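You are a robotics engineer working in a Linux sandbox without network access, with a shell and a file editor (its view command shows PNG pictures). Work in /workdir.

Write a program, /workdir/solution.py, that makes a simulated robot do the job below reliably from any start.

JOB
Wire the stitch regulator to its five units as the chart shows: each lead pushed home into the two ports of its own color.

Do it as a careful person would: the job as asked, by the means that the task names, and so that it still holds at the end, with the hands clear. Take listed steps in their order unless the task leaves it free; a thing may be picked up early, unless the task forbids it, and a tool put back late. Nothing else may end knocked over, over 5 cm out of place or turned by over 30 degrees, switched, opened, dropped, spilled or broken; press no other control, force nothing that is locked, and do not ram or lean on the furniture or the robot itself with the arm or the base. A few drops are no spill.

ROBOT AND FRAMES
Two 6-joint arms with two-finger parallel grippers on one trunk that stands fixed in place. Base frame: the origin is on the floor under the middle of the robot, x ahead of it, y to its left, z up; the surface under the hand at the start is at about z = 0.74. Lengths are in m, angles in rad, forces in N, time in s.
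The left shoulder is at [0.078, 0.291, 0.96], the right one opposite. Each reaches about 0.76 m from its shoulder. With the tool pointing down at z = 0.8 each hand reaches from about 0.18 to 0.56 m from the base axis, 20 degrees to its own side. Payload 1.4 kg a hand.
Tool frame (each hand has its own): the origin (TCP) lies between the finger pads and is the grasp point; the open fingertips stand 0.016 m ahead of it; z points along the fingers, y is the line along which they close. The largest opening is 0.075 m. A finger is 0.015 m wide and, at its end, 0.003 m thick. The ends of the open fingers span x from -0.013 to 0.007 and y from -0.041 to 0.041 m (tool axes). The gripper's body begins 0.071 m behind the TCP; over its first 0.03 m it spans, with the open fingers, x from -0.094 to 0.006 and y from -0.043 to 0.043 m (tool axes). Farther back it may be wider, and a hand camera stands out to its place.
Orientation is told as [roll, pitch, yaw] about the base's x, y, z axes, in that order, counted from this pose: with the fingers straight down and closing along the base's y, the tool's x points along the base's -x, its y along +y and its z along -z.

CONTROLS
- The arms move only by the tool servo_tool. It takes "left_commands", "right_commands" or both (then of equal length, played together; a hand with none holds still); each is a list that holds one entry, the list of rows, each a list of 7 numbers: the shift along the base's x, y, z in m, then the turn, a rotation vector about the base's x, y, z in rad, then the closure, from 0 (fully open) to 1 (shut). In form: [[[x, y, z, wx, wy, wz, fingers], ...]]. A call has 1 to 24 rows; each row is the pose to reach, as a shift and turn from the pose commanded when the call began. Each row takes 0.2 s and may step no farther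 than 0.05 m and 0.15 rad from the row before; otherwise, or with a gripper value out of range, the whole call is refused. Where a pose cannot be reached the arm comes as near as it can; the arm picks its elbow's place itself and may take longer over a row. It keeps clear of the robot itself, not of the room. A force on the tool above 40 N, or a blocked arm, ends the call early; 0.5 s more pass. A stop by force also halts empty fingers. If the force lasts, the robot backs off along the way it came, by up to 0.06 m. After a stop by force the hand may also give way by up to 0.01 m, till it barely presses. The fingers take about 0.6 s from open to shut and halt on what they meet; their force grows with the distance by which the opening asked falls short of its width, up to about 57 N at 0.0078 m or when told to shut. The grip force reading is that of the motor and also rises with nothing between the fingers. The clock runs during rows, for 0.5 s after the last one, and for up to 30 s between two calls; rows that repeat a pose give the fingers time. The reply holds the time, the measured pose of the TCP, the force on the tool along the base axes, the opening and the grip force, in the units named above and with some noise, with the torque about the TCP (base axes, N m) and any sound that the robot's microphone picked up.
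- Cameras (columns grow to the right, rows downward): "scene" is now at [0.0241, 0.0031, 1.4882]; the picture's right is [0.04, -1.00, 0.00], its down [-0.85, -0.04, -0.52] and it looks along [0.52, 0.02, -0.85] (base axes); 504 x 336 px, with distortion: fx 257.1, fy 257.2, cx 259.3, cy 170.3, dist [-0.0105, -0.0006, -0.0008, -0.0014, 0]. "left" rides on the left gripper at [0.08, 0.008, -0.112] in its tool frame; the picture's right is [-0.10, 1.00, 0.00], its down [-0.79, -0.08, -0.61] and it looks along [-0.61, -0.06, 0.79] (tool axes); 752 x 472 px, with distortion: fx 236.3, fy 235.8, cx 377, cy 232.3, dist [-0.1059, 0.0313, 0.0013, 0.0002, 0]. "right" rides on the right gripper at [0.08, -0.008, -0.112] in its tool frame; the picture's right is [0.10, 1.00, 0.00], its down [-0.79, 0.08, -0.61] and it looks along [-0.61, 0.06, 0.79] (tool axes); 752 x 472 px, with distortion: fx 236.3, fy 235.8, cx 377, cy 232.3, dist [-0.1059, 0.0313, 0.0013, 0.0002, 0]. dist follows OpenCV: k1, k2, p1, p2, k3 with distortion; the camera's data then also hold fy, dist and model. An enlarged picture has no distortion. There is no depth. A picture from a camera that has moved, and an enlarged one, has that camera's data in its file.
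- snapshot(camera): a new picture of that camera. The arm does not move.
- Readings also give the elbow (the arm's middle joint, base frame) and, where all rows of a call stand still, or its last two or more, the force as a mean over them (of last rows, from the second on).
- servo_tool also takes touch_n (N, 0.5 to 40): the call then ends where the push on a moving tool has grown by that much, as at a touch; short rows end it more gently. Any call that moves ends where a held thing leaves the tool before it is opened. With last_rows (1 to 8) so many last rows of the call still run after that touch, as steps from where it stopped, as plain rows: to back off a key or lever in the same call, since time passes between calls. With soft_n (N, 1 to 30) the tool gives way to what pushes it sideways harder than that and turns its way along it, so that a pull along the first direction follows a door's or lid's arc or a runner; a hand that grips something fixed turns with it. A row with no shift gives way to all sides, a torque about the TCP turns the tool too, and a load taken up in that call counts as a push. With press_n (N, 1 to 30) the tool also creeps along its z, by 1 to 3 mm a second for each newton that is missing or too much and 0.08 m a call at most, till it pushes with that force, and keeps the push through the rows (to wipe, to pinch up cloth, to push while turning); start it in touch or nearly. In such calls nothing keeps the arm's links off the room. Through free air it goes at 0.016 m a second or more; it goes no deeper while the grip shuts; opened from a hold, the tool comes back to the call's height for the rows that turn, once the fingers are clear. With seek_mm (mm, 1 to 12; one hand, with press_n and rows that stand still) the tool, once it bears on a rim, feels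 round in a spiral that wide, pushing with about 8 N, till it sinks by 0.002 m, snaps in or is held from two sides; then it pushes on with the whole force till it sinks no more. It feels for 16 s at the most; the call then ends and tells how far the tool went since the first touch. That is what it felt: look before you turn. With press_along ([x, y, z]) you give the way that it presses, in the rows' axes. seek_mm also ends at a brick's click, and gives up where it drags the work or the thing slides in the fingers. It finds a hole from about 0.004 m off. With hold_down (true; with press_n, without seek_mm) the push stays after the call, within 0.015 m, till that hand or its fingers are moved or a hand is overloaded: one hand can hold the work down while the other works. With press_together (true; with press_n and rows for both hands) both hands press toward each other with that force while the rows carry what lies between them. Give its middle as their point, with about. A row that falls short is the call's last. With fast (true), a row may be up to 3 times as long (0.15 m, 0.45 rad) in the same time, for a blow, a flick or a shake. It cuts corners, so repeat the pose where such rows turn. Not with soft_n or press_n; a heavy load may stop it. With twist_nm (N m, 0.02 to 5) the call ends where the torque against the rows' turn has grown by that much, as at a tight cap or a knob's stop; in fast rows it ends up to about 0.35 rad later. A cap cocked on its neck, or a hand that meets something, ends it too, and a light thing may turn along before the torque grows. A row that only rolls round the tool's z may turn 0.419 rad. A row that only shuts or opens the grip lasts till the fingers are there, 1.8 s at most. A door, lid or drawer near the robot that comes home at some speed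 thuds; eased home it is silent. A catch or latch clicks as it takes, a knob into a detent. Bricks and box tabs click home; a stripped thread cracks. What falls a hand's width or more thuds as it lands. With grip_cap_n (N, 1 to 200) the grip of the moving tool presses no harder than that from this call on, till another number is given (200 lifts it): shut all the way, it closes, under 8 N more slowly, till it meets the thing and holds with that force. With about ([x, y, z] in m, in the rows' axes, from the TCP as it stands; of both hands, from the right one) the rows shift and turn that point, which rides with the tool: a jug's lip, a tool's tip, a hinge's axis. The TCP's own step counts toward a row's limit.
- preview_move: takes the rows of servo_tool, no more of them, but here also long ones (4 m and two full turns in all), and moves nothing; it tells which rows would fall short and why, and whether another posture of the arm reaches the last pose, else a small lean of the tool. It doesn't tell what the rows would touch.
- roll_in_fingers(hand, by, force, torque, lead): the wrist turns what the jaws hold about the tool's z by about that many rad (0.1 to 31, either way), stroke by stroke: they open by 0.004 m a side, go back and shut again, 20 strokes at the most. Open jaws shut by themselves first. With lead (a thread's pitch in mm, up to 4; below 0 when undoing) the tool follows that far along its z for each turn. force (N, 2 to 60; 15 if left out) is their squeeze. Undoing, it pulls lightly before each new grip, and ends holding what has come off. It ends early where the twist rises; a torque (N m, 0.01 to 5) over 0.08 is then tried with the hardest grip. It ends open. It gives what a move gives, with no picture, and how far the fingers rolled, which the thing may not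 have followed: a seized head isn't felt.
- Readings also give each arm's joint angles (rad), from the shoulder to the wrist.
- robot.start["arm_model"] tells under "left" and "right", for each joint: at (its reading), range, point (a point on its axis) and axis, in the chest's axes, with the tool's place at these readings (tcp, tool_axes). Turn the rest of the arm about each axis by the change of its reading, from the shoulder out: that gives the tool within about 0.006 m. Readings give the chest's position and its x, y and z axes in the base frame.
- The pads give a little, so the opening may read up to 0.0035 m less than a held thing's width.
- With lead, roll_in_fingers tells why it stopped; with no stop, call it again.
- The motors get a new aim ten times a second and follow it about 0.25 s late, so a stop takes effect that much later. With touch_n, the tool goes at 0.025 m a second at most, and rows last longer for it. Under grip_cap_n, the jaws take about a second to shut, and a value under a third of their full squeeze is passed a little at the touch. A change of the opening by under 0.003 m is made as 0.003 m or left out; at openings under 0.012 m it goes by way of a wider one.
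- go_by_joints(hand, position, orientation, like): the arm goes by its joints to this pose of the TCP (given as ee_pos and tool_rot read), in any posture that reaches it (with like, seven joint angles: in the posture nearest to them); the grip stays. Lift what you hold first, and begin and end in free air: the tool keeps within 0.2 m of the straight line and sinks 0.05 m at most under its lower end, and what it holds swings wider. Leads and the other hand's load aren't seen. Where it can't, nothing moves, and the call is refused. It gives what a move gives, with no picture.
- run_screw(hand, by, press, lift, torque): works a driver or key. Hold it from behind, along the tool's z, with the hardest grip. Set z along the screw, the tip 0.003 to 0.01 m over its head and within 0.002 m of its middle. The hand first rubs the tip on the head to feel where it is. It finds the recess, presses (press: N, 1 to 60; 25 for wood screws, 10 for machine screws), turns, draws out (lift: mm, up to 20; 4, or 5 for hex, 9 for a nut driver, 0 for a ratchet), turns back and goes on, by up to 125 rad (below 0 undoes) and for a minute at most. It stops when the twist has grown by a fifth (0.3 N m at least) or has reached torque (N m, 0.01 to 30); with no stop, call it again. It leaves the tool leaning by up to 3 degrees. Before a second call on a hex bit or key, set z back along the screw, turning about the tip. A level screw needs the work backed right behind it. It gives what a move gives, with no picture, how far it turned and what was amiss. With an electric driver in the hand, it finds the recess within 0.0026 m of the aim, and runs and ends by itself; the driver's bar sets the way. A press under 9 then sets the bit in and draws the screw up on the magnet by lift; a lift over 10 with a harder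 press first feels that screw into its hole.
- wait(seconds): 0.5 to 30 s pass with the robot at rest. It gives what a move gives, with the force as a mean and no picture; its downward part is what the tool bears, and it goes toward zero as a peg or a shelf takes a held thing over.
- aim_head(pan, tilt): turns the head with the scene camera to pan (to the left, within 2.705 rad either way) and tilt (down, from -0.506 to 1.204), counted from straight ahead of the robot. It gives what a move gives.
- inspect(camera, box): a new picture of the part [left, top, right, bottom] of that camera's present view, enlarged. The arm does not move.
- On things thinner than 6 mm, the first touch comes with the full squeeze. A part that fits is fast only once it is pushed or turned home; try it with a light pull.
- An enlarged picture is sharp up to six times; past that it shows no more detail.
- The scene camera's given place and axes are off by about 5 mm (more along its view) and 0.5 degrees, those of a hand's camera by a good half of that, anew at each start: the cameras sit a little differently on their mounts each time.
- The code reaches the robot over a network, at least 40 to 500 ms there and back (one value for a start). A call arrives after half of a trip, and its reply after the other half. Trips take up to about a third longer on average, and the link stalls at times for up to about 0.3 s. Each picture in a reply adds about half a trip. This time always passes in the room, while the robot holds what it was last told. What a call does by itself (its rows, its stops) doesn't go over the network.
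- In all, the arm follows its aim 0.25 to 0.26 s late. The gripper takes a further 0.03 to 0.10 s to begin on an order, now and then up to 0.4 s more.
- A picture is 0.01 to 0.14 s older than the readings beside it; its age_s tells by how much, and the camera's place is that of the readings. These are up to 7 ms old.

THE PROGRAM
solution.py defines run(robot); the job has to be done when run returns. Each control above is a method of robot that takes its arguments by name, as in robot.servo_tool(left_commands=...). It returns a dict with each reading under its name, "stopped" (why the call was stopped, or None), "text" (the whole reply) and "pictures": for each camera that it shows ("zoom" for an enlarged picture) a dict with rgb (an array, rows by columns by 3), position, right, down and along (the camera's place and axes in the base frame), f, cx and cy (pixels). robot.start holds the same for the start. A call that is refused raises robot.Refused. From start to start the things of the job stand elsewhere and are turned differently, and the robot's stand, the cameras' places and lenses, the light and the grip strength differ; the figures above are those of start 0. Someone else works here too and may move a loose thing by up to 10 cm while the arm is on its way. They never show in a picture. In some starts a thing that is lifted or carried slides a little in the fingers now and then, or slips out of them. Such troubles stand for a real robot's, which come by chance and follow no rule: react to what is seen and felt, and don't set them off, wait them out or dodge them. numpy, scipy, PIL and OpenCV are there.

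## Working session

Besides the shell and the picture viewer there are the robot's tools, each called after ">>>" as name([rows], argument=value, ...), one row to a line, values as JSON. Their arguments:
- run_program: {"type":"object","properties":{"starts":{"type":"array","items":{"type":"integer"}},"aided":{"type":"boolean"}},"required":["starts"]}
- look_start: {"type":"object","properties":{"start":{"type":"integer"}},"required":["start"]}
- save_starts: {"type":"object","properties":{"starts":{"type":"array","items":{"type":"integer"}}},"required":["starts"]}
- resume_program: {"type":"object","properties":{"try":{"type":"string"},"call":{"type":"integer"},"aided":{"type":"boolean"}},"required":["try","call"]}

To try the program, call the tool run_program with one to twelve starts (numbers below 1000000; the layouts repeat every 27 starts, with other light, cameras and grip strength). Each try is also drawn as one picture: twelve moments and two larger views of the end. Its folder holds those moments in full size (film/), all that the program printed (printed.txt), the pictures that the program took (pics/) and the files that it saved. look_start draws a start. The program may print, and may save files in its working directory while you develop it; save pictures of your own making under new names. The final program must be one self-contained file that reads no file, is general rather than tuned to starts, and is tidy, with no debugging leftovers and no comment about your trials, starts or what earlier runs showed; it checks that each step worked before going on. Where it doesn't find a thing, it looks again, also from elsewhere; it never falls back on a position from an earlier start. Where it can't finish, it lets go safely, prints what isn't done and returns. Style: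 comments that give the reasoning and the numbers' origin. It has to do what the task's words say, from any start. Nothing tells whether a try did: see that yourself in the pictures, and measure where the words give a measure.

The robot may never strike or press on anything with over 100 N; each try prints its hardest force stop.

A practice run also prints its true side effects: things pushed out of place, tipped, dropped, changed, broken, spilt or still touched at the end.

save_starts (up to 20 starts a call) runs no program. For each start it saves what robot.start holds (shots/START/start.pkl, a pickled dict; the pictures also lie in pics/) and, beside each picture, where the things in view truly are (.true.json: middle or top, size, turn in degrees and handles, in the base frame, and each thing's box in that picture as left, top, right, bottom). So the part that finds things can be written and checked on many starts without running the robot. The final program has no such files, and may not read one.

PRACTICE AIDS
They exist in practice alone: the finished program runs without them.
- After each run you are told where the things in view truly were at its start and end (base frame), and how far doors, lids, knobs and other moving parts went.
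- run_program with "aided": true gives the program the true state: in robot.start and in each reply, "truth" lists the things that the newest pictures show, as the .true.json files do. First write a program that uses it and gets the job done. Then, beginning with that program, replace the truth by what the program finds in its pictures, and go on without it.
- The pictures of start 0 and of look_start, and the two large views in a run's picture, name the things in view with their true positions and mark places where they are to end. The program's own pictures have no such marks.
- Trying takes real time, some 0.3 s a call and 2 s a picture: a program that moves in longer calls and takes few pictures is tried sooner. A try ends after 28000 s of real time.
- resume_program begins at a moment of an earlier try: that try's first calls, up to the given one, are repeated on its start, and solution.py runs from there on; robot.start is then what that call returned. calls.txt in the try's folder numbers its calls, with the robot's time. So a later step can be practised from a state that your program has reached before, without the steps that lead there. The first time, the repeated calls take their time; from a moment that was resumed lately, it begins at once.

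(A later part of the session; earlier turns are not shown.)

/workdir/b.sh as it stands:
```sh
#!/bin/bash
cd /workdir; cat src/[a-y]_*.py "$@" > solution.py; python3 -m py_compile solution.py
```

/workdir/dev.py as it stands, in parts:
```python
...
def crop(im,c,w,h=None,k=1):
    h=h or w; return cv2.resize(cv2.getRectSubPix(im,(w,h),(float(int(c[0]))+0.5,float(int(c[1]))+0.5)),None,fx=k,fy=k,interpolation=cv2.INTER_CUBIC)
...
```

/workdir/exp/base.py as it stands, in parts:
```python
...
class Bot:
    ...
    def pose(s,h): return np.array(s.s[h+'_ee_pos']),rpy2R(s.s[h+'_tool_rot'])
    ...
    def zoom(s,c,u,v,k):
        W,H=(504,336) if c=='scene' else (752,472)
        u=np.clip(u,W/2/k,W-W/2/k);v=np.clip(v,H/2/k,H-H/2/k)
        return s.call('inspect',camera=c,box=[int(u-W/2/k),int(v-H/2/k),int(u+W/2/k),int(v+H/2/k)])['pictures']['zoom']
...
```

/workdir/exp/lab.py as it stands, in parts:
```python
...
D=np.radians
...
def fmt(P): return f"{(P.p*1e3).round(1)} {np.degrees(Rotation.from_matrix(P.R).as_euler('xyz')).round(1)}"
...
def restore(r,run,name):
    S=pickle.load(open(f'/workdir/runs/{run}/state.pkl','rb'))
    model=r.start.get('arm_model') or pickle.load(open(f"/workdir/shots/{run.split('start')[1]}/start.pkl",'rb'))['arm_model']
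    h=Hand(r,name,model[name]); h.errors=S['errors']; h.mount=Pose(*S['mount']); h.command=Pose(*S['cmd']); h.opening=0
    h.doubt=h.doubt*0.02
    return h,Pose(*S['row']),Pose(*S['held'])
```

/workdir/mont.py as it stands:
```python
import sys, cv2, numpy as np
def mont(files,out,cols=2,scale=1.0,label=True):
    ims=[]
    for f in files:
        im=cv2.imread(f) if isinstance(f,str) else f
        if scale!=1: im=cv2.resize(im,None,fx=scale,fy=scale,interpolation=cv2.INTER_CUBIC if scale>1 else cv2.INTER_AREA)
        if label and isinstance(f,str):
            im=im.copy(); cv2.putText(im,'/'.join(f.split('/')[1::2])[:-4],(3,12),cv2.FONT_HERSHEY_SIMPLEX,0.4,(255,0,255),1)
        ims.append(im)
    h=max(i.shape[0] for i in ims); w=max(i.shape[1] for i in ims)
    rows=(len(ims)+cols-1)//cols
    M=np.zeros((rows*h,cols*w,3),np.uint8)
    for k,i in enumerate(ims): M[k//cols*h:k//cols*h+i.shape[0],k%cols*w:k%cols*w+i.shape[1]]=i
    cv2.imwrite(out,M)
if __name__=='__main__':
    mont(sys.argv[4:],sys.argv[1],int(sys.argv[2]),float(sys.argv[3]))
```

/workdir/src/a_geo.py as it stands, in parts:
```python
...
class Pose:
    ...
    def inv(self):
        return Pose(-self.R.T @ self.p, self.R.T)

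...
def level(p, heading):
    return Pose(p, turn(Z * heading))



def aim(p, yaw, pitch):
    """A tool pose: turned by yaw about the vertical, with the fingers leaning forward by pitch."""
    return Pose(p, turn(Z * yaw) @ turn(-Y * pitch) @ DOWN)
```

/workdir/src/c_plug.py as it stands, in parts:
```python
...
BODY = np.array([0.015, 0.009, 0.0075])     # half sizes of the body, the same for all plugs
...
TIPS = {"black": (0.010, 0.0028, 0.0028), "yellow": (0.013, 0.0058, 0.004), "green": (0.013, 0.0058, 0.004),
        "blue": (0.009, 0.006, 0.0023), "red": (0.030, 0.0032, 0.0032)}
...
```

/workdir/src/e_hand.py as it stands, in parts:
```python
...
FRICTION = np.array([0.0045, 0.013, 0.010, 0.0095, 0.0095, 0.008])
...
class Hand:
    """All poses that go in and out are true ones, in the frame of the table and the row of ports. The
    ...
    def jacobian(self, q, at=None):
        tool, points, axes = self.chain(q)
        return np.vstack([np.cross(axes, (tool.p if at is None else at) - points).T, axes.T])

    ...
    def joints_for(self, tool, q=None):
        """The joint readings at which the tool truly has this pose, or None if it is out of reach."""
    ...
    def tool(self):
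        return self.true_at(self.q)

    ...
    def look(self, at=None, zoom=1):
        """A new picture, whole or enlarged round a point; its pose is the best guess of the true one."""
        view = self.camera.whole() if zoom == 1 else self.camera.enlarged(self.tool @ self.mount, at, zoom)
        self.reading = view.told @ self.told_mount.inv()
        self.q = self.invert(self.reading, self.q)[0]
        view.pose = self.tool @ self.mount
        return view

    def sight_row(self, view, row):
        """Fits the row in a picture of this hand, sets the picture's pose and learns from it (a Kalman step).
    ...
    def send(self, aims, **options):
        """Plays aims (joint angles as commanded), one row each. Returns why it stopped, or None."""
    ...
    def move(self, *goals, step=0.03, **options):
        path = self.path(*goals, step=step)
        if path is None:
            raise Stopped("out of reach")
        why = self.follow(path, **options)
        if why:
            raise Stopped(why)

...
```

>>> run_program(starts=[0], aided=true)

```text
start 0: the program ran to its end; ended at 78 s after 62 calls; force stops 0; side effects: sr blue lead a is still touched; picture: runs/013_start0/film.png
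truly, at the start (base frame, m): black lead middle [0.439, 0.34, 0.743]; black plug middle [0.357, 0.412, 0.747], turned 72.0 degrees; black plug middle [0.33, 0.332, 0.747], turned 72.0 degrees; yellow lead middle [0.517, 0.195, 0.743]; yellow plug middle [0.426, 0.207, 0.747], turned 121.0 degrees; yellow plug middle [0.47, 0.135, 0.747], turned 121.0 degrees; green lead middle [0.534, 0.041, 0.754]; green plug middle [0.492, 0.065, 0.747], turned 84.0 degrees; green plug middle [0.484, -0.018, 0.747], turned 84.0 degrees; blue lead middle [0.423, -0.13, 0.743]; blue plug middle [0.334, -0.068, 0.747], turned 78.0 degrees; blue plug middle [0.316, -0.15, 0.747], turned 78.0 degrees; red lead middle [0.494, -0.267, 0.743]; red plug middle [0.389, -0.3, 0.747], turned 126.0 degrees; red plug middle [0.439, -0.368, 0.747], turned 126.0 degrees
truly, at the end (base frame, m): black lead middle [0.439, 0.34, 0.743]; black plug middle [0.357, 0.412, 0.747], turned 72.0 degrees; black plug middle [0.33, 0.332, 0.747], turned 72.0 degrees; yellow lead middle [0.517, 0.195, 0.743]; yellow plug middle [0.426, 0.207, 0.747], turned 121.0 degrees; yellow plug middle [0.47, 0.135, 0.747], turned 121.0 degrees; green lead middle [0.534, 0.041, 0.754]; green plug middle [0.492, 0.065, 0.747], turned 84.0 degrees; green plug middle [0.484, -0.018, 0.747], turned 84.0 degrees; blue lead middle [0.391, -0.22, 0.757]; blue plug middle [0.521, -0.153, 0.783], turned -88.0 degrees; blue plug middle [0.3, -0.144, 0.747], turned 16.0 degrees; red lead middle [0.494, -0.267, 0.743]; red plug middle [0.389, -0.3, 0.747], turned 126.0 degrees; red plug middle [0.439, -0.368, 0.747], turned 126.0 degrees; wiring chart middle [0.792, 0.095, 0.873], turned -101.0 degrees
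 sd [0.28 0.02 0.13 3.54 3.52 2.21] true [0.366, 0.024, 0.747] 123.0
 miss [-1.6  0.2  0.4] [-0.1  0.2 -0.1] [0.4 0.8 0.8]
37 down plug 0.87 [369.6  37.2 747.5] [  0.    0.  127.5] -> [372.9  34.7 748.1] [ -0.8  -0.  123.5] 0.92 sd [0.27 0.02 0.1  3.55 3.65 2.11] true [0.366, 0.024, 0.747] 123.0
 in hand [-3.6 -1.6 14.9] [179.  -35.  179.8]
 width 0.017 56.6 [0.1 0.7 0.3] [-1.6  0.5  0.4] [ 0.   0.2 -0.1]
43 row [ 0  0  3  3 16 16 13 16  2 16] [ 1.   0.8 -0.2] [0.1 0.2 0.3]
  held [-3.4  0.1 13.2] [179.5 -30.6 179.6] 0.8625 [0.37 0.04 0.16 6.6  5.88 2.91] at port [-44.9   2.4  -1.3] [ 0.3 -4.   0.5]
 miss [ 0.  -1.4 -0.8] [-0.3  0.1  0. ] [-3.7 -1.2  0.6]
46 row [ 0  0  0  2 16 16 14 16  1 16] [-0.2  0.6  0.7] [ 0.  -0.2 -0. ]
  held [-2.2  0.  12.7] [ 179.   -35.5 -179.9] 0.925 [0.35 0.03 0.18 6.25 5.35 2.9 ] at port [-33.4  -0.9  -0.1] [-0.6  4.8 -0.3]
 miss [-3.1 -1.4 -5.8] [-0.5  0.9 -0. ] [ 5.6  1.4 -1.3]
SAVED at 48
48 start F [ 5.6  1.4 -1.3] lag [  4. -24.   9. -14.   6.  -7.] model [-30.3  -1.5  -6. ] [-0.5  0.9 -0. ] seen [-29.2  -3.2  -7.7] [-0.5  1.  -0. ] ([0.516, -0.158, 0.774], -90.0)
50 in F [-1.2 -0.2 -0.6] lag [  2. -11.  -6. -13.  -4.  -5.] model [-24.5   0.2  -0.1] [-0.1  1.   0.2] seen [-25.    1.2   0. ] [-0.3  1.   0.4] ([0.52, -0.154, 0.782], -89.0)
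[-0.0019 -0.0021 -0.0045 -0.0218  0.005   0.0001]
52 F3 F [-8.7 -2.3 -0.2] lag [ -6. -10. -22. -92.  10.  -1.] model [-22.6  -0.9   0.9] [-0.3  0.6  0.1] seen [-24.4   1.4   0.5] [-0.2  0.9  0.5] ([0.521, -0.153, 0.782], -89.0)
54 F6 F [-9.2 -2.7 -0.9] lag [ -10.  -15.  -37. -154.   24.   -1.] model [-21.7  -1.5   1.7] [-0.3  0.4  0. ] seen [-24.3   1.5   0.4] [-0.3  0.7  0.6] ([0.521, -0.153, 0.782], -89.0)
56 F9 F [-8.  -0.1 -1.2] lag [ -15.  -21.  -47. -220.   37.    2.] model [-20.6  -1.7   2.4] [-0.4  0.2  0.1] seen [-24.3   1.5   0.4] [-0.3  0.6  0.7] ([0.521, -0.153, 0.782], -89.0)
  ! 58 stopped in row 3 (right hand): the arm was blocked; the commanded pose is now the measured one ['stops so far: 1', 'stopped in row 3 (right hand): the arm was blocked; the commanded pose is now the measured one']
58 F12 F [ 0.2  0.2 -0.1] lag [0. 0. 0. 0. 0. 0.] model [-35.2  -2.7  -4.6] [-0.8  3.7  0.7] seen [-29.3   1.8  -2. ] [-0.1  2.1  1.1] ([0.516, -0.153, 0.78], -89.0)
  ! 60 None ['stops so far: 1']
60 press15 F [-12.8  -0.3   7.7] lag [  10.  -65.  164. -156.   15.   14.] model [-22.   -0.9  -0.6] [-1.6  7.1  1.1] seen [-24.2   2.2   0.4] [-1.4  7.   1.6] ([0.521, -0.153, 0.783], -88.0)
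```

```bash
cd /workdir && cat > exp/e4.py <<'EOF'
KP=np.array([80,80,80,10,10,10.])
def main(r):
    h,row,held=restore(r,'013_start0','right'); colour='blue'
    port=row@level([0,-0.205,0],0); length=BODY[0]+TIPS[colour][0]
    def goal(gap): return port@level([-length-gap,0,0],0)@held.inv()
    def rep(tag,look=True,learn=False):
        s=f"{r.n} {tag} F {h.force} lag {(h.lag*1e3).round()} model {fmt(port.inv()@h.tool@held)}"
        if look:
            v=h.look(); keep=(h.errors,h.rest,h.sighted,h.doubt); fits=h.sight_row(v,row)
            s+=f" seen {fmt(port.inv()@v.pose@h.mount.inv()@held)}"
            if not learn: h.errors,h.rest,h.sighted,h.doubt=keep
        print(s, [ (t['centre']) for t in r.truth if 'blue plug' in t['name']][0])
    rep('start',True,True)
    h.move(goal(-0.003),step=0.001); rep('in',True,True)
    q=h.joints_for(goal(-0.003),h.q); lag=np.clip(h.lag,-FRICTION,FRICTION)
    G=h.jacobian(q,(goal(0)@held)(X*length))[:3].T@row.R/KP[:,None]
    def push(*F): return h.send([q+lag+G@f for f in F])
    push([1,0,0],[2,0,0],[2,0,0]); rep('F2')
    for fy in (-0.5,-1,-1.5,-2,-2.5):
        push([2,fy,0],[2,fy,0]); rep(f'fy{fy}')
    for F in (4,6,8,10):
        push([F-1,0,0],[F,0,0]); rep(f'F{F}')
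    for F in (10,13,16):
        why=h.send([h.q+h.lag]*6,press_n=F,press_along=[1,0,0],hold_down=True)
        rep(f'press{F}')
        if why: break
    z=h.look(h.tool.p,4)
EOF
./b.sh exp/lab.py exp/e4.py
```

```text
(no output)
```

>>> resume_program(try="013_start0", call=48, aided=true)

```text
start 0: the program ran to its end; ended at 94 s after 30 calls; force stops 0; side effects: sr blue lead a is still touched; picture: runs/014_start0/film.png
truly, at the start (base frame, m): black lead middle [0.439, 0.34, 0.743]; black plug middle [0.357, 0.412, 0.747], turned 72.0 degrees; black plug middle [0.33, 0.332, 0.747], turned 72.0 degrees; yellow lead middle [0.517, 0.195, 0.743]; yellow plug middle [0.426, 0.207, 0.747], turned 121.0 degrees; yellow plug middle [0.47, 0.135, 0.747], turned 121.0 degrees; green lead middle [0.534, 0.041, 0.754]; green plug middle [0.492, 0.065, 0.747], turned 84.0 degrees; green plug middle [0.484, -0.018, 0.747], turned 84.0 degrees; blue lead middle [0.423, -0.13, 0.743]; blue plug middle [0.334, -0.068, 0.747], turned 78.0 degrees; blue plug middle [0.316, -0.15, 0.747], turned 78.0 degrees; red lead middle [0.494, -0.267, 0.743]; red plug middle [0.389, -0.3, 0.747], turned 126.0 degrees; red plug middle [0.439, -0.368, 0.747], turned 126.0 degrees
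truly, at the end (base frame, m): black lead middle [0.439, 0.34, 0.743]; black plug middle [0.357, 0.412, 0.747], turned 72.0 degrees; black plug middle [0.33, 0.332, 0.747], turned 72.0 degrees; yellow lead middle [0.517, 0.195, 0.743]; yellow plug middle [0.426, 0.207, 0.747], turned 121.0 degrees; yellow plug middle [0.47, 0.135, 0.747], turned 121.0 degrees; green lead middle [0.534, 0.041, 0.754]; green plug middle [0.492, 0.065, 0.747], turned 84.0 degrees; green plug middle [0.484, -0.018, 0.747], turned 84.0 degrees; blue lead middle [0.393, -0.221, 0.759]; blue plug middle [0.524, -0.156, 0.786], turned -88.0 degrees; blue plug middle [0.3, -0.144, 0.747], turned 17.0 degrees; red lead middle [0.494, -0.267, 0.743]; red plug middle [0.389, -0.3, 0.747], turned 126.0 degrees; red plug middle [0.439, -0.368, 0.747], turned 126.0 degrees; wiring chart middle [0.792, 0.095, 0.873], turned -101.0 degrees
[-22.9  -0.9   1.2] [-0.4  0.4  0.2] seen [-23.7   0.6   0.3] [-0.3  0.7  0.5] [0.521, -0.154, 0.782]
6 fy-0.5 F [-2.4  0.3 -0.9] lag [ -3. -13. -10. -63.  13.  -0.] model [-22.5  -2.1   1. ] [-0.4  0.5 -0. ] seen [-23.7   0.6   0.3] [-0.3  0.8  0.4] [0.521, -0.154, 0.782]
8 fy-1 F [-1.3  0.2 -0.6] lag [ -6. -12. -10. -58.  23.  -1.] model [-22.5  -2.5   1. ] [-0.4  0.5 -0. ] seen [-23.7   0.6   0.3] [-0.3  0.8  0.4] [0.521, -0.154, 0.782]
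10 fy-1.5 F [-1.3  1.  -1.4] lag [ -8. -13.  -8. -54.  31.  -1.] model [-22.3  -2.9   0.9] [-0.5  0.5 -0.1] seen [-23.8   0.4   0.3] [-0.4  0.7  0.4] [0.521, -0.154, 0.782]
12 fy-2 F [-0.6  1.9 -0.9] lag [-11. -11. -10. -47.  37.  -2.] model [-22.3  -3.7   0.8] [-0.6  0.4 -0.2] seen [-23.7  -0.1   0.2] [-0.5  0.5  0.3] [0.521, -0.155, 0.782]
14 fy-2.5 F [-3.9  0.5 -2. ] lag [-13. -12.  -7. -48.  43.  -4.] model [-22.3  -4.9   0.8] [-0.8  0.5 -0.4] seen [-23.5  -1.1   0.3] [-0.6  0.7  0.2] [0.521, -0.156, 0.782]
16 F4 F [-2.5 -0.3 -3. ] lag [  -1.  -17.  -22. -105.   10.    2.] model [-21.3  -4.1   1.4] [-0.5  0.3 -0.2] seen [-23.4  -1.    0.3] [-0.5  0.7  0.2] [0.522, -0.156, 0.782]
18 F6 F [-6.8 -2.3 -3.6] lag [  -5.  -22.  -29. -149.   17.    1.] model [-20.5  -4.3   1.7] [-0.6  0.1 -0.4] seen [-23.1  -0.9   0.3] [-0.5  0.5  0.2] [0.522, -0.156, 0.782]
20 F8 F [-3.8  0.8 -4.4] lag [  -7.  -25.  -38. -189.   27.    1.] model [-19.8  -4.5   2.2] [-0.5 -0.  -0.5] seen [-23.   -0.7   0.3] [-0.5  0.3  0.1] [0.522, -0.156, 0.782]
  ! 22 stopped in row 2 (right hand): the arm was blocked; the commanded pose is now the measured one ['stops so far: 1', 'stopped in row 2 (right hand): the arm was blocked; the commanded pose is now the measured one']
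22 F10 F [-0.2  0.2 -0.5] lag [0. 0. 0. 0. 0. 0.] model [-26.7  -4.4  -1.3] [-0.8  1.6 -0.1] seen [-26.   -1.3  -0.7] [-0.6  1.3  0.3] [0.519, -0.156, 0.781]
  ! 24 None ['stops so far: 1']
24 press10 F [-9.  -0.4  3.8] lag [  5. -28.  78. -81.   7.   6.] model [-20.9  -4.    0.7] [-1.4  3.5  0. ] seen [-22.2  -0.6   1.4] [-1.3  3.6  0.4] [0.523, -0.156, 0.783]
  ! 26 None ['stops so far: 1']
26 press13 F [-13.9  -1.    8. ] lag [  11.  -63.  168. -193.   19.   16.] model [-19.6  -4.6   1.2] [-2.1  6.7  0.5] seen [-21.7  -0.7   2.6] [-1.9  6.6  1. ] [0.523, -0.156, 0.785]
  ! 28 None ['stops so far: 1']
28 press16 F [-16.3  -1.4  11.4] lag [  17.  -99.  256. -295.   35.   18.] model [-18.5  -4.4   1.9] [-2.4  9.7  0.6] seen [-21.3  -0.7   3.9] [-2.1 10.   1.1] [0.524, -0.156, 0.786]
```

```bash
cd /workdir && head -4 runs/014_start0/printed.txt; grep -n "held\|in hand" runs/013_start0/printed.txt; ls runs/014_start0/pics/*.png | xargs -n1 basename | tr '\n' ' '; echo; ls runs/013_start0/pics/*zoom.png | xargs -n1 basename | tr '\n' ' '; python3 - <<'EOF'
from dev import *
fs=sorted(glob.glob('runs/014_start0/pics/*right.png')); gs=sorted(glob.glob('runs/011_start0/pics/*right.png'))
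ims=[crop(cv2.imread(f),(378,215),94,118,4) for f in (fs[1],fs[6],fs[10],gs[1],gs[2],gs[5])]
zs=sorted(glob.glob('runs/013_start0/pics/*zoom.png'))
top=np.hstack(ims[:4]); bot=np.hstack([cv2.imread(zs[-3]),cv2.imread(zs[-2])])
cv2.imwrite('pics/m.png',np.vstack([top,bot]))
EOF
```

```text
0 start F [ 4.5  1.8 -2.2] lag [  4. -25.   9. -13.   5.  -7.] model [-30.1  -2.7  -6.7] [-0.6  0.9 -0.1] seen [-29.2  -3.2  -7.6] [-0.5  1.1 -0. ] [0.516, -0.158, 0.774]
2 in F [-2.1 -0.5 -1. ] lag [  2. -15.  -8.  -3.  -5.  -4.] model [-23.4   0.2  -1.4] [-0.1  0.7  0.2] seen [-24.    0.8  -1.2] [-0.2  0.7  0.3] [0.521, -0.154, 0.781]
4 F2 F [-1.1 -0.1  0.3] lag [ -3. -12. -13. -63.   3.   1.] model [-22.9  -0.9   1.2] [-0.4  0.4  0.2] seen [-23.7   0.6   0.3] [-0.3  0.7  0.5] [0.521, -0.154, 0.782]
6 fy-0.5 F [-2.4  0.3 -0.9] lag [ -3. -13. -10. -63.  13.  -0.] model [-22.5  -2.1   1. ] [-0.4  0.5 -0. ] seen [-23.7   0.6   0.3] [-0.3  0.8  0.4] [0.521, -0.154, 0.782]
13: in hand [ 0.6  1.5 10.4] [179.5  14.9   0.2]
21: in hand [-3.6 -1.6 14.9] [179.  -35.  179.8]
24:  held [-3.4  0.1 13.2] [179.5 -30.6 179.6] 0.8625 [0.37 0.04 0.16 6.6  5.88 2.91] at port [-44.9   2.4  -1.3] [ 0.3 -4.   0.5]
27:  held [-2.2  0.  12.7] [ 179.   -35.5 -179.9] 0.925 [0.35 0.03 0.18 6.25 5.35 2.9 ] at port [-33.4  -0.9  -0.1] [-0.6  4.8 -0.3]
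060_right.png 062_right.png 065_right.png 067_right.png 069_right.png 072_right.png 074_right.png 076_right.png 079_right.png 081_right.png 083_right.png 086_right.png 088_right.png 091_right.png 093_right.png 094_zoom.png 
006_zoom.png 007_zoom.png 011_zoom.png 021_zoom.png 023_zoom.png 026_zoom.png 028_zoom.png 032_zoom.png 036_zoom.png 040_zoom.png 042_zoom.png 045_zoom.png 047_zoom.png 051_zoom.png 053_zoom.png 056_zoom.png 074_zoom.png 
```

View /workdir/pics/m.png

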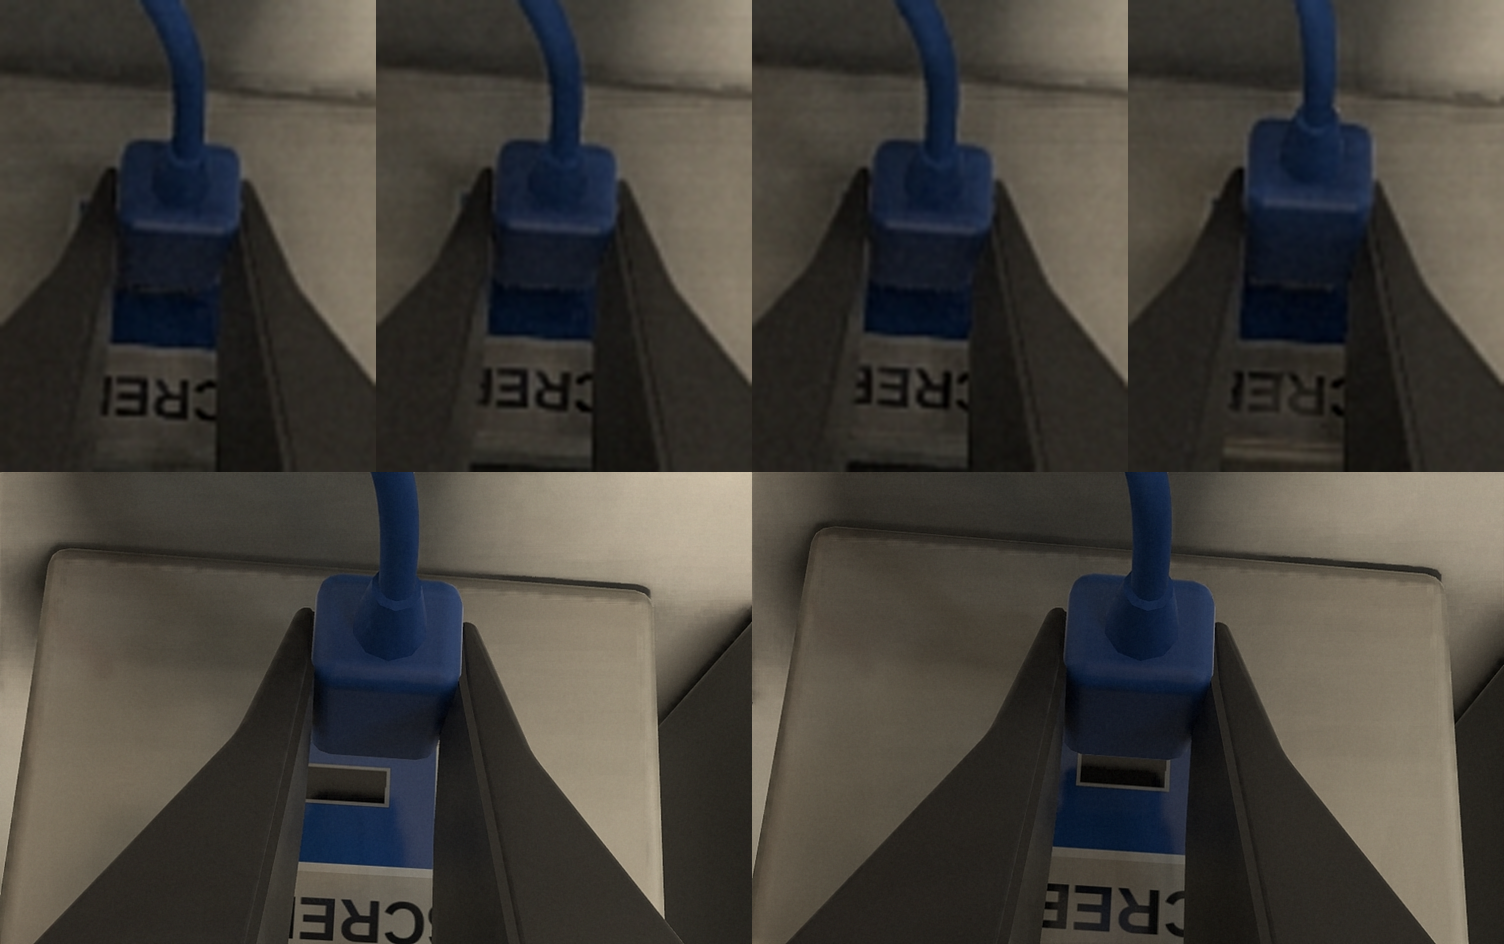

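```bash
cd /workdir && cat > exp/e4.py <<'EOF'
KP=np.array([80,80,80,10,10,10.])
def main(r):
    h,row,held=restore(r,'013_start0','right'); colour='blue'
    L=Hand(r,'left',r.start['arm_model']['left'])
    port=row@level([0,-0.205,0],0); length=BODY[0]+TIPS[colour][0]
    L.move(aim(row([-0.11,0.03,0.05]),0,D(25))); v=L.look(); print(L.sight_row(v,row))
    L.opening=0.0
    L.move(aim([0.44,-0.01,0.83],D(-115),D(35)),aim([0.45,-0.01,0.785],D(-115),D(38))); L.look()
    def goal(gap): return port@level([-length-gap,0,0],0)@held.inv()
    def rep(tag,side=False,learn=False):
        s=f"{r.n} {tag} F {h.force} model {fmt(port.inv()@h.tool@held)}"
        v=h.look(); keep=(h.errors,h.rest,h.sighted,h.doubt); fits=h.sight_row(v,row)
        s+=f" seen {fmt(port.inv()@v.pose@h.mount.inv()@held)}"
        if not learn: h.errors,h.rest,h.sighted,h.doubt=keep
        print(s, [ (t['centre']) for t in r.truth if 'blue plug' in t['name']][0])
        if side: L.look(port([-0.015,0,0.01]),6)
    rep('start',True,True)
    h.move(goal(-0.003),step=0.001); rep('in',False,True)
    q=h.joints_for(goal(-0.003),h.q); lag=np.clip(h.lag,-FRICTION,FRICTION)
    G=h.jacobian(q,(goal(0)@held)(X*length))[:3].T@row.R/KP[:,None]
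    def push(*F): return h.send([q+lag+G@f for f in F])
    push([1,0,0],[2,0,0],[2,-1.5,0],[2,-1.5,0]); rep('F2',True)
    for fz in (-2,-4,-6,2,4):
        push([4,0,fz],[4,0,fz]); rep(f'fz{fz}',fz in(-6,4))
    push([6,0,0],[8,0,0]); rep('F8',True)
EOF
./b.sh exp/lab.py exp/e4.py
```

```text
(no output)
```

>>> resume_program(try="013_start0", call=48, aided=true)

```text
start 0: the program ran to its end; ended at 90 s after 26 calls; force stops 0; side effects: sr blue lead a is still touched; picture: runs/015_start0/film.png
truly, at the start (base frame, m): black lead middle [0.439, 0.34, 0.743]; black plug middle [0.357, 0.412, 0.747], turned 72.0 degrees; black plug middle [0.33, 0.332, 0.747], turned 72.0 degrees; yellow lead middle [0.517, 0.195, 0.743]; yellow plug middle [0.426, 0.207, 0.747], turned 121.0 degrees; yellow plug middle [0.47, 0.135, 0.747], turned 121.0 degrees; green lead middle [0.534, 0.041, 0.754]; green plug middle [0.492, 0.065, 0.747], turned 84.0 degrees; green plug middle [0.484, -0.018, 0.747], turned 84.0 degrees; blue lead middle [0.423, -0.13, 0.743]; blue plug middle [0.334, -0.068, 0.747], turned 78.0 degrees; blue plug middle [0.316, -0.15, 0.747], turned 78.0 degrees; red lead middle [0.494, -0.267, 0.743]; red plug middle [0.389, -0.3, 0.747], turned 126.0 degrees; red plug middle [0.439, -0.368, 0.747], turned 126.0 degrees
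truly, at the end (base frame, m): yellow lead middle [0.517, 0.195, 0.743]; yellow plug middle [0.426, 0.207, 0.747], turned 121.0 degrees; yellow plug middle [0.47, 0.135, 0.747], turned 121.0 degrees; green lead middle [0.534, 0.041, 0.754]; green plug middle [0.492, 0.065, 0.747], turned 84.0 degrees; green plug middle [0.484, -0.018, 0.747], turned 84.0 degrees; blue lead middle [0.391, -0.22, 0.753]; blue plug middle [0.523, -0.155, 0.782], turned -90.0 degrees; blue plug middle [0.3, -0.145, 0.747], turned 14.0 degrees; red lead middle [0.494, -0.267, 0.743]; red plug middle [0.389, -0.3, 0.747], turned 126.0 degrees; red plug middle [0.439, -0.368, 0.747], turned 126.0 degrees; wiring chart middle [0.792, 0.095, 0.873], turned -101.0 degrees
[ 8 16 16  6 16 16  8 16  9  0]
4 start F [ 4.5  1.8 -2.2] model [-30.1  -2.7  -6.7] [-0.6  0.9 -0.1] seen [-29.5  -3.1  -7.4] [-0.5  1.   0.1] [0.515, -0.158, 0.775]
7 in F [-1.6 -1.   1.7] model [-23.7   0.3  -1.8] [ 0.2  0.6 -0. ] seen [-23.9   0.9  -1.1] [0.1 0.6 0.1] [0.521, -0.154, 0.781]
9 F2 F [-4.5 -0.3  1. ] model [-22.   -2.9   0.6] [-0.1  0.3 -0.5] seen [-23.7   0.5   0.1] [ 0.   0.5 -0. ] [0.521, -0.154, 0.782]
12 fz-2 F [-6.5 -2.1  2.8] model [-22.2  -2.1   0.3] [-0.1  0.4 -0.4] seen [-23.6   0.5   0.1] [ 0.   0.4 -0. ] [0.521, -0.154, 0.782]
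14 fz-4 F [-4.4 -0.5  4.6] model [-22.5  -1.9  -0.1] [ 0.   0.4 -0.3] seen [-23.6   0.5   0. ] [ 0.   0.6 -0. ] [0.521, -0.154, 0.782]
16 fz-6 F [-5.5 -1.   5.8] model [-22.7  -1.8  -0.7] [-0.1  0.6 -0.2] seen [-23.5   0.5   0. ] [-0.1  0.7 -0. ] [0.521, -0.154, 0.782]
19 fz2 F [-6.8 -1.6 -1.9] model [-20.2  -2.7   1.3] [-0.3  0.2 -0.5] seen [-23.    0.3   0.2] [-0.1  0.6 -0. ] [0.522, -0.154, 0.782]
21 fz4 F [-4.9 -1.6 -3. ] model [-19.9  -2.2   2.1] [-0.3  0.1 -0.5] seen [-22.9   0.3   0.3] [-0.1  0.5 -0. ] [0.522, -0.154, 0.782]
24 F8 F [-8.  -1.9 -2.7] model [-19.   -3.5   1.8] [-0.3 -0.1 -0.6] seen [-22.5   0.2   0.2] [-0.2  0.4 -0. ] [0.522, -0.155, 0.782]
```

```bash
cd /workdir && ls runs/015_start0/pics/*.png | xargs -n1 basename | tr '\n' ' '; python3 mont.py pics/m.png 2 1 $(ls runs/015_start0/pics/*left.png | tail -1) $(ls runs/015_start0/pics/*zoom.png | sed -n '1,2p;5p')
```

```text
061_left.png 064_left.png 065_right.png 066_zoom.png 068_right.png 071_right.png 072_zoom.png 074_right.png 077_right.png 079_right.png 080_zoom.png 082_right.png 085_right.png 086_zoom.png 088_right.png 089_zoom.png 
```

View /workdir/pics/m.png

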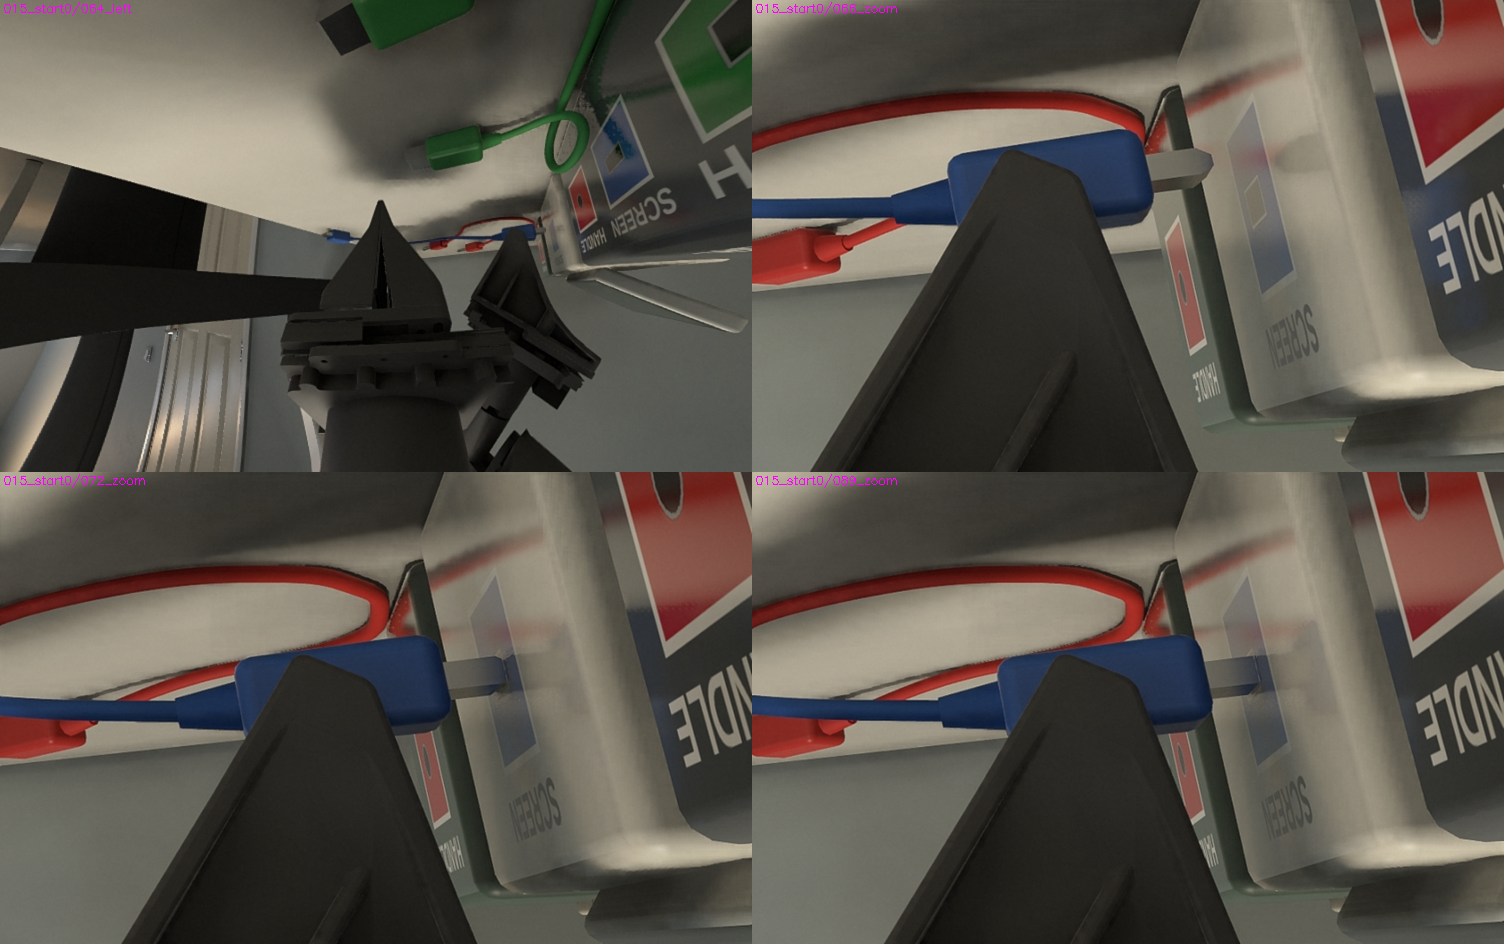

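```bash
cd /workdir && cat > exp/e4.py <<'EOF'
KP=np.array([80,80,80,10,10,10.])
def main(r):
    h,row,held=restore(r,'013_start0','right'); colour='blue'
    port=row@level([0,-0.205,0],0); length=BODY[0]+TIPS[colour][0]
    def goal(gap): return port@level([-length-gap,0,0],0)@held.inv()
    def rep(tag,learn=False):
        s=f"{r.n} {tag} F {h.force} model {fmt(port.inv()@h.tool@held)}"
        v=h.look(); keep=(h.errors,h.rest,h.sighted,h.doubt); fits=h.sight_row(v,row)
        s+=f" seen {fmt(port.inv()@v.pose@h.mount.inv()@held)}"
        if not learn: h.errors,h.rest,h.sighted,h.doubt=keep
        print(s, [ (t['centre']) for t in r.truth if 'blue plug' in t['name']][0])
    rep('start',True)
    h.move(goal(-0.003),step=0.001); rep('in',True)
    q=h.joints_for(goal(-0.003),h.q); lag=np.clip(h.lag,-FRICTION,FRICTION)
    G=h.jacobian(q,(goal(0)@held)(X*length))[:3].T@row.R/KP[:,None]
    def push(*F,**k): return h.send([q+lag+G@f for f in F],**k)
    push([1,0,0],[2,0,0],[2,-1.5,0],[2,-1.5,0],[4,0,0]); rep('F4')
    last=4
    for F in (12,16,20,24):
        why=push(*[[f,0,0] for f in np.linspace(last,F,5)[1:]],soft_n=30); rep(f'F{F}'); last=F
        if why: break
    h.look(h.tool.p,4)
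EOF
./b.sh exp/lab.py exp/e4.py
```

```text
(no output)
```

>>> resume_program(try="013_start0", call=48, aided=true)

```text
start 0: the program ran to its end; ended at 71 s after 8 calls; force stops 0; side effects: sr blue lead a is still touched; picture: runs/016_start0/film.png
truly, at the start (base frame, m): black lead middle [0.439, 0.34, 0.743]; black plug middle [0.357, 0.412, 0.747], turned 72.0 degrees; black plug middle [0.33, 0.332, 0.747], turned 72.0 degrees; yellow lead middle [0.517, 0.195, 0.743]; yellow plug middle [0.426, 0.207, 0.747], turned 121.0 degrees; yellow plug middle [0.47, 0.135, 0.747], turned 121.0 degrees; green lead middle [0.534, 0.041, 0.754]; green plug middle [0.492, 0.065, 0.747], turned 84.0 degrees; green plug middle [0.484, -0.018, 0.747], turned 84.0 degrees; blue lead middle [0.423, -0.13, 0.743]; blue plug middle [0.334, -0.068, 0.747], turned 78.0 degrees; blue plug middle [0.316, -0.15, 0.747], turned 78.0 degrees; red lead middle [0.494, -0.267, 0.743]; red plug middle [0.389, -0.3, 0.747], turned 126.0 degrees; red plug middle [0.439, -0.368, 0.747], turned 126.0 degrees
truly, at the end (base frame, m): black lead middle [0.439, 0.34, 0.743]; black plug middle [0.357, 0.412, 0.747], turned 72.0 degrees; black plug middle [0.33, 0.332, 0.747], turned 72.0 degrees; yellow lead middle [0.517, 0.195, 0.743]; yellow plug middle [0.426, 0.207, 0.747], turned 121.0 degrees; yellow plug middle [0.47, 0.135, 0.747], turned 121.0 degrees; green lead middle [0.534, 0.041, 0.754]; green plug middle [0.492, 0.065, 0.747], turned 84.0 degrees; green plug middle [0.484, -0.018, 0.747], turned 84.0 degrees; blue lead middle [0.39, -0.221, 0.753]; blue plug middle [0.519, -0.155, 0.781], turned -89.0 degrees; blue plug middle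 [0.3, -0.144, 0.747], turned 16.0 degrees; red lead middle [0.494, -0.267, 0.743]; red plug middle [0.389, -0.3, 0.747], turned 126.0 degrees; red plug middle [0.439, -0.368, 0.747], turned 126.0 degrees; wiring chart middle [0.792, 0.095, 0.873], turned -101.0 degrees
0 start F [ 4.5  1.8 -2.2] model [-30.1  -2.7  -6.7] [-0.6  0.9 -0.1] seen [-29.2  -3.2  -7.6] [-0.5  1.1 -0. ] [0.516, -0.158, 0.774]
2 in F [-0.4  0.2 -1.5] model [-23.4   0.2  -1.2] [0.  0.7 0.3] seen [-23.9   0.7  -1.2] [-0.2  0.7  0.4] [0.521, -0.154, 0.781]
4 F4 F [-5.6 -2.5 -1.6] model [-22.2  -2.3   1.2] [-0.3  0.3 -0.2] seen [-23.9   0.1   0.2] [-0.3  0.5  0.3] [0.521, -0.155, 0.782]
  ! 6 stopped in row 4 (right hand): the arm was blocked; the commanded pose is now the measured one ['stops so far: 1', 'stopped in row 4 (right hand): the arm was blocked; the commanded pose is now the measured one']
6 F12 F [-0.1  0.7  0.3] model [-28.2  -3.7  -1.9] [-0.6  1.8 -0. ] seen [-26.    0.1  -0.8] [-0.3  1.   0.4] [0.519, -0.155, 0.781]
```

```bash
cd /workdir && python3 - <<'EOF'
s=open('exp/e4.py').read()
s=s.replace("for F in (12,16,20,24):","for F in (8,12,16,20,24):").replace("soft_n=30)","press_n=F-2,press_along=[1,0,0],hold_down=True)")
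s=s.replace("    h.look(h.tool.p,4)\n","    print(h.reply['text']); h.look(h.tool.p,4)\n")
open('exp/e4.py','w').write(s)
EOF
./b.sh exp/lab.py exp/e4.py
```

```text
(no output)
```

>>> resume_program(try="013_start0", call=48, aided=true)

```text
start 0: the program ran to its end; ended at 74 s after 10 calls; force stops 0; side effects: sr blue lead a is still touched; picture: runs/017_start0/film.png
truly, at the start (base frame, m): black lead middle [0.439, 0.34, 0.743]; black plug middle [0.357, 0.412, 0.747], turned 72.0 degrees; black plug middle [0.33, 0.332, 0.747], turned 72.0 degrees; yellow lead middle [0.517, 0.195, 0.743]; yellow plug middle [0.426, 0.207, 0.747], turned 121.0 degrees; yellow plug middle [0.47, 0.135, 0.747], turned 121.0 degrees; green lead middle [0.534, 0.041, 0.754]; green plug middle [0.492, 0.065, 0.747], turned 84.0 degrees; green plug middle [0.484, -0.018, 0.747], turned 84.0 degrees; blue lead middle [0.423, -0.13, 0.743]; blue plug middle [0.334, -0.068, 0.747], turned 78.0 degrees; blue plug middle [0.316, -0.15, 0.747], turned 78.0 degrees; red lead middle [0.494, -0.267, 0.743]; red plug middle [0.389, -0.3, 0.747], turned 126.0 degrees; red plug middle [0.439, -0.368, 0.747], turned 126.0 degrees
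truly, at the end (base frame, m): black lead middle [0.439, 0.34, 0.743]; black plug middle [0.357, 0.412, 0.747], turned 72.0 degrees; black plug middle [0.33, 0.332, 0.747], turned 72.0 degrees; yellow lead middle [0.517, 0.195, 0.743]; yellow plug middle [0.426, 0.207, 0.747], turned 121.0 degrees; yellow plug middle [0.47, 0.135, 0.747], turned 121.0 degrees; green lead middle [0.534, 0.041, 0.754]; green plug middle [0.492, 0.065, 0.747], turned 84.0 degrees; green plug middle [0.484, -0.018, 0.747], turned 84.0 degrees; blue lead middle [0.391, -0.221, 0.754]; blue plug middle [0.522, -0.156, 0.783], turned -89.0 degrees; blue plug middle [0.3, -0.144, 0.747], turned 16.0 degrees; red lead middle [0.494, -0.267, 0.743]; red plug middle [0.389, -0.3, 0.747], turned 126.0 degrees; red plug middle [0.439, -0.368, 0.747], turned 126.0 degrees; wiring chart middle [0.792, 0.095, 0.873], turned -101.0 degrees
0 start F [ 4.5  1.8 -2.2] model [-30.1  -2.7  -6.7] [-0.6  0.9 -0.1] seen [-29.2  -3.2  -7.6] [-0.5  1.1 -0. ] [0.516, -0.158, 0.774]
2 in F [-1.7 -0.1  0.5] model [-24.1  -0.5   0.2] [-0.2  0.8  0.1] seen [-24.8   0.5   0.5] [-0.3  0.9  0.3] [0.52, -0.154, 0.782]
4 F4 F [-3.2 -0.8 -2.4] model [-22.3  -2.1   1.1] [-0.4  0.5 -0.1] seen [-24.5   0.5   0.3] [-0.3  0.7  0.4] [0.52, -0.154, 0.782]
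6 F8 F [-6.8 -1.3 -1.7] model [-18.6  -3.4   1.5] [-0.5  0.4 -0.3] seen [-22.    0.1   0.3] [-0.5  0.8  0.3] [0.523, -0.155, 0.782]
  ! 8 stopped in row 4 (right hand): the arm was blocked; the commanded pose is now the measured one ['stops so far: 1', 'stopped in row 4 (right hand): the arm was blocked; the commanded pose is now the measured one']
8 F12 F [-0.2  1.1  0.3] model [-22.4  -3.6   0.5] [-1.1  2.4 -0.2] seen [-23.4  -0.9   0.8] [-1.   2.4  0.3] [0.522, -0.156, 0.783]
clock: 72.4
left_ee_pos: [0.2427, 0.3016, 0.9864]
left_tool_rot: [-0.003, -0.032, -0.002]
left_contact_force: [-0.2, -0.1, 0.1]
left_torque: [0.01, 0.03, -0.01]
left_gripper_width: 0.075
left_grasp_force: 0.1
left_joint angles: [-0.01, -0.201, 0.0, 1.976, 1.335, 1.567, -0.012]
left_elbow: [0.0269, 0.3, 1.219]
right_ee_pos: [0.5155, -0.1548, 0.7948]
right_tool_rot: [-0.042, -0.585, 0.028]
right_contact_force: [-0.2, 1.1, 0.3]
right_torque: [-0.04, 0.02, 0.0]
right_gripper_width: 0.017
right_grasp_force: 57.4
right_joint angles: [0.36, 0.668, 0.0, 1.761, 0.164, 1.791, 0.281]
right_elbow: [0.2319, -0.2349, 1.1671]
right joints allow a turn about the tool's z of: [1.745, -2.443]
chest position: [0.0001, -0.0002, 0.9599]
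chest axes: [[1.0, 0.0, 0.0001], [0.0, 1.0, 0.0], [-0.0001, 0.0, 1.0]]
head pan, tilt: [0.0, 0.948]
stops so far: 1
stopped in row 4 (right hand): the arm was blocked; the commanded pose is now the measured one
```

```bash
cd /workdir && python3 - <<'EOF'
s=open('exp/e4.py').read()
a=s.index("    last=4")
s=s[:a]+'''    for F in (14,18,22):
        up=list(np.linspace(4,F,6)[1:]); why=push(*[[f,0,0] for f in up+[F]*3+up[-2::-1]+[3]]); rep(f'F{F}')
        print([k for k in h.reply if not k.startswith(('left','right'))])
        if why: break
    h.look(h.tool.p,4)
'''
open('exp/e4.py','w').write(s)
EOF
./b.sh exp/lab.py exp/e4.py
```

```text
(no output)
```

>>> resume_program(try="013_start0", call=48, aided=true)

```text
start 0: the program ran to its end; ended at 80 s after 12 calls; force stops 0; side effects: sr blue lead a is still touched; picture: runs/018_start0/film.png
truly, at the start (base frame, m): black lead middle [0.439, 0.34, 0.743]; black plug middle [0.357, 0.412, 0.747], turned 72.0 degrees; black plug middle [0.33, 0.332, 0.747], turned 72.0 degrees; yellow lead middle [0.517, 0.195, 0.743]; yellow plug middle [0.426, 0.207, 0.747], turned 121.0 degrees; yellow plug middle [0.47, 0.135, 0.747], turned 121.0 degrees; green lead middle [0.534, 0.041, 0.754]; green plug middle [0.492, 0.065, 0.747], turned 84.0 degrees; green plug middle [0.484, -0.018, 0.747], turned 84.0 degrees; blue lead middle [0.423, -0.13, 0.743]; blue plug middle [0.334, -0.068, 0.747], turned 78.0 degrees; blue plug middle [0.316, -0.15, 0.747], turned 78.0 degrees; red lead middle [0.494, -0.267, 0.743]; red plug middle [0.389, -0.3, 0.747], turned 126.0 degrees; red plug middle [0.439, -0.368, 0.747], turned 126.0 degrees
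truly, at the end (base frame, m): black lead middle [0.439, 0.34, 0.743]; black plug middle [0.357, 0.412, 0.747], turned 72.0 degrees; black plug middle [0.33, 0.332, 0.747], turned 72.0 degrees; yellow lead middle [0.517, 0.195, 0.743]; yellow plug middle [0.426, 0.207, 0.747], turned 121.0 degrees; yellow plug middle [0.47, 0.135, 0.747], turned 121.0 degrees; green lead middle [0.534, 0.041, 0.754]; green plug middle [0.492, 0.065, 0.747], turned 84.0 degrees; green plug middle [0.484, -0.018, 0.747], turned 84.0 degrees; blue lead middle [0.393, -0.22, 0.753]; blue plug middle [0.525, -0.155, 0.782], turned -90.0 degrees; blue plug middle [0.3, -0.144, 0.747], turned 16.0 degrees; red lead middle [0.494, -0.267, 0.743]; red plug middle [0.389, -0.3, 0.747], turned 126.0 degrees; red plug middle [0.439, -0.368, 0.747], turned 126.0 degrees; wiring chart middle [0.792, 0.095, 0.873], turned -101.0 degrees
0 start F [ 4.5  1.8 -2.2] model [-30.1  -2.7  -6.7] [-0.6  0.9 -0.1] seen [-29.2  -3.2  -7.6] [-0.5  1.1 -0. ] [0.516, -0.158, 0.774]
2 in F [ 1.6  1.1 -0.3] model [-24.3  -0.4   0.9] [-0.1  0.8  0.1] seen [-24.9  -0.4   0.9] [-0.3  1.   0.2] [0.52, -0.155, 0.783]
4 F4 F [-1.8  0.2 -1.9] model [-22.   -2.3   1.1] [-0.3  0.4 -0.2] seen [-24.   -0.    0.3] [-0.3  0.6  0.3] [0.521, -0.155, 0.782]
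6 F14 F [ 0.  -0.2 -0.8] model [-19.7  -2.1   0.6] [-0.3 -0.2 -0.1] seen [-21.2  -0.1  -0.1] [-0.3 -0.   0.2] [0.524, -0.155, 0.782]
['stopped', 'text', 'clock', 'chest position', 'chest axes', 'head pan, tilt', 'truth', 'pictures']
8 F18 F [ 0.4  0.  -3.3] model [-19.2  -0.9   0.7] [-0.3 -0.4 -0.1] seen [-20.4  -0.1  -0.1] [-0.3 -0.2  0.2] [0.525, -0.155, 0.782]
['stopped', 'text', 'clock', 'chest position', 'chest axes', 'head pan, tilt', 'truth', 'pictures']
10 F22 F [-0.6  0.  -0.9] model [-18.1  -1.8   0.7] [-0.2 -0.5 -0.3] seen [-19.5  -0.1  -0.2] [-0.2 -0.4  0.2] [0.525, -0.155, 0.782]
['stopped', 'text', 'clock', 'chest position', 'chest axes', 'head pan, tilt', 'truth', 'pictures']
```

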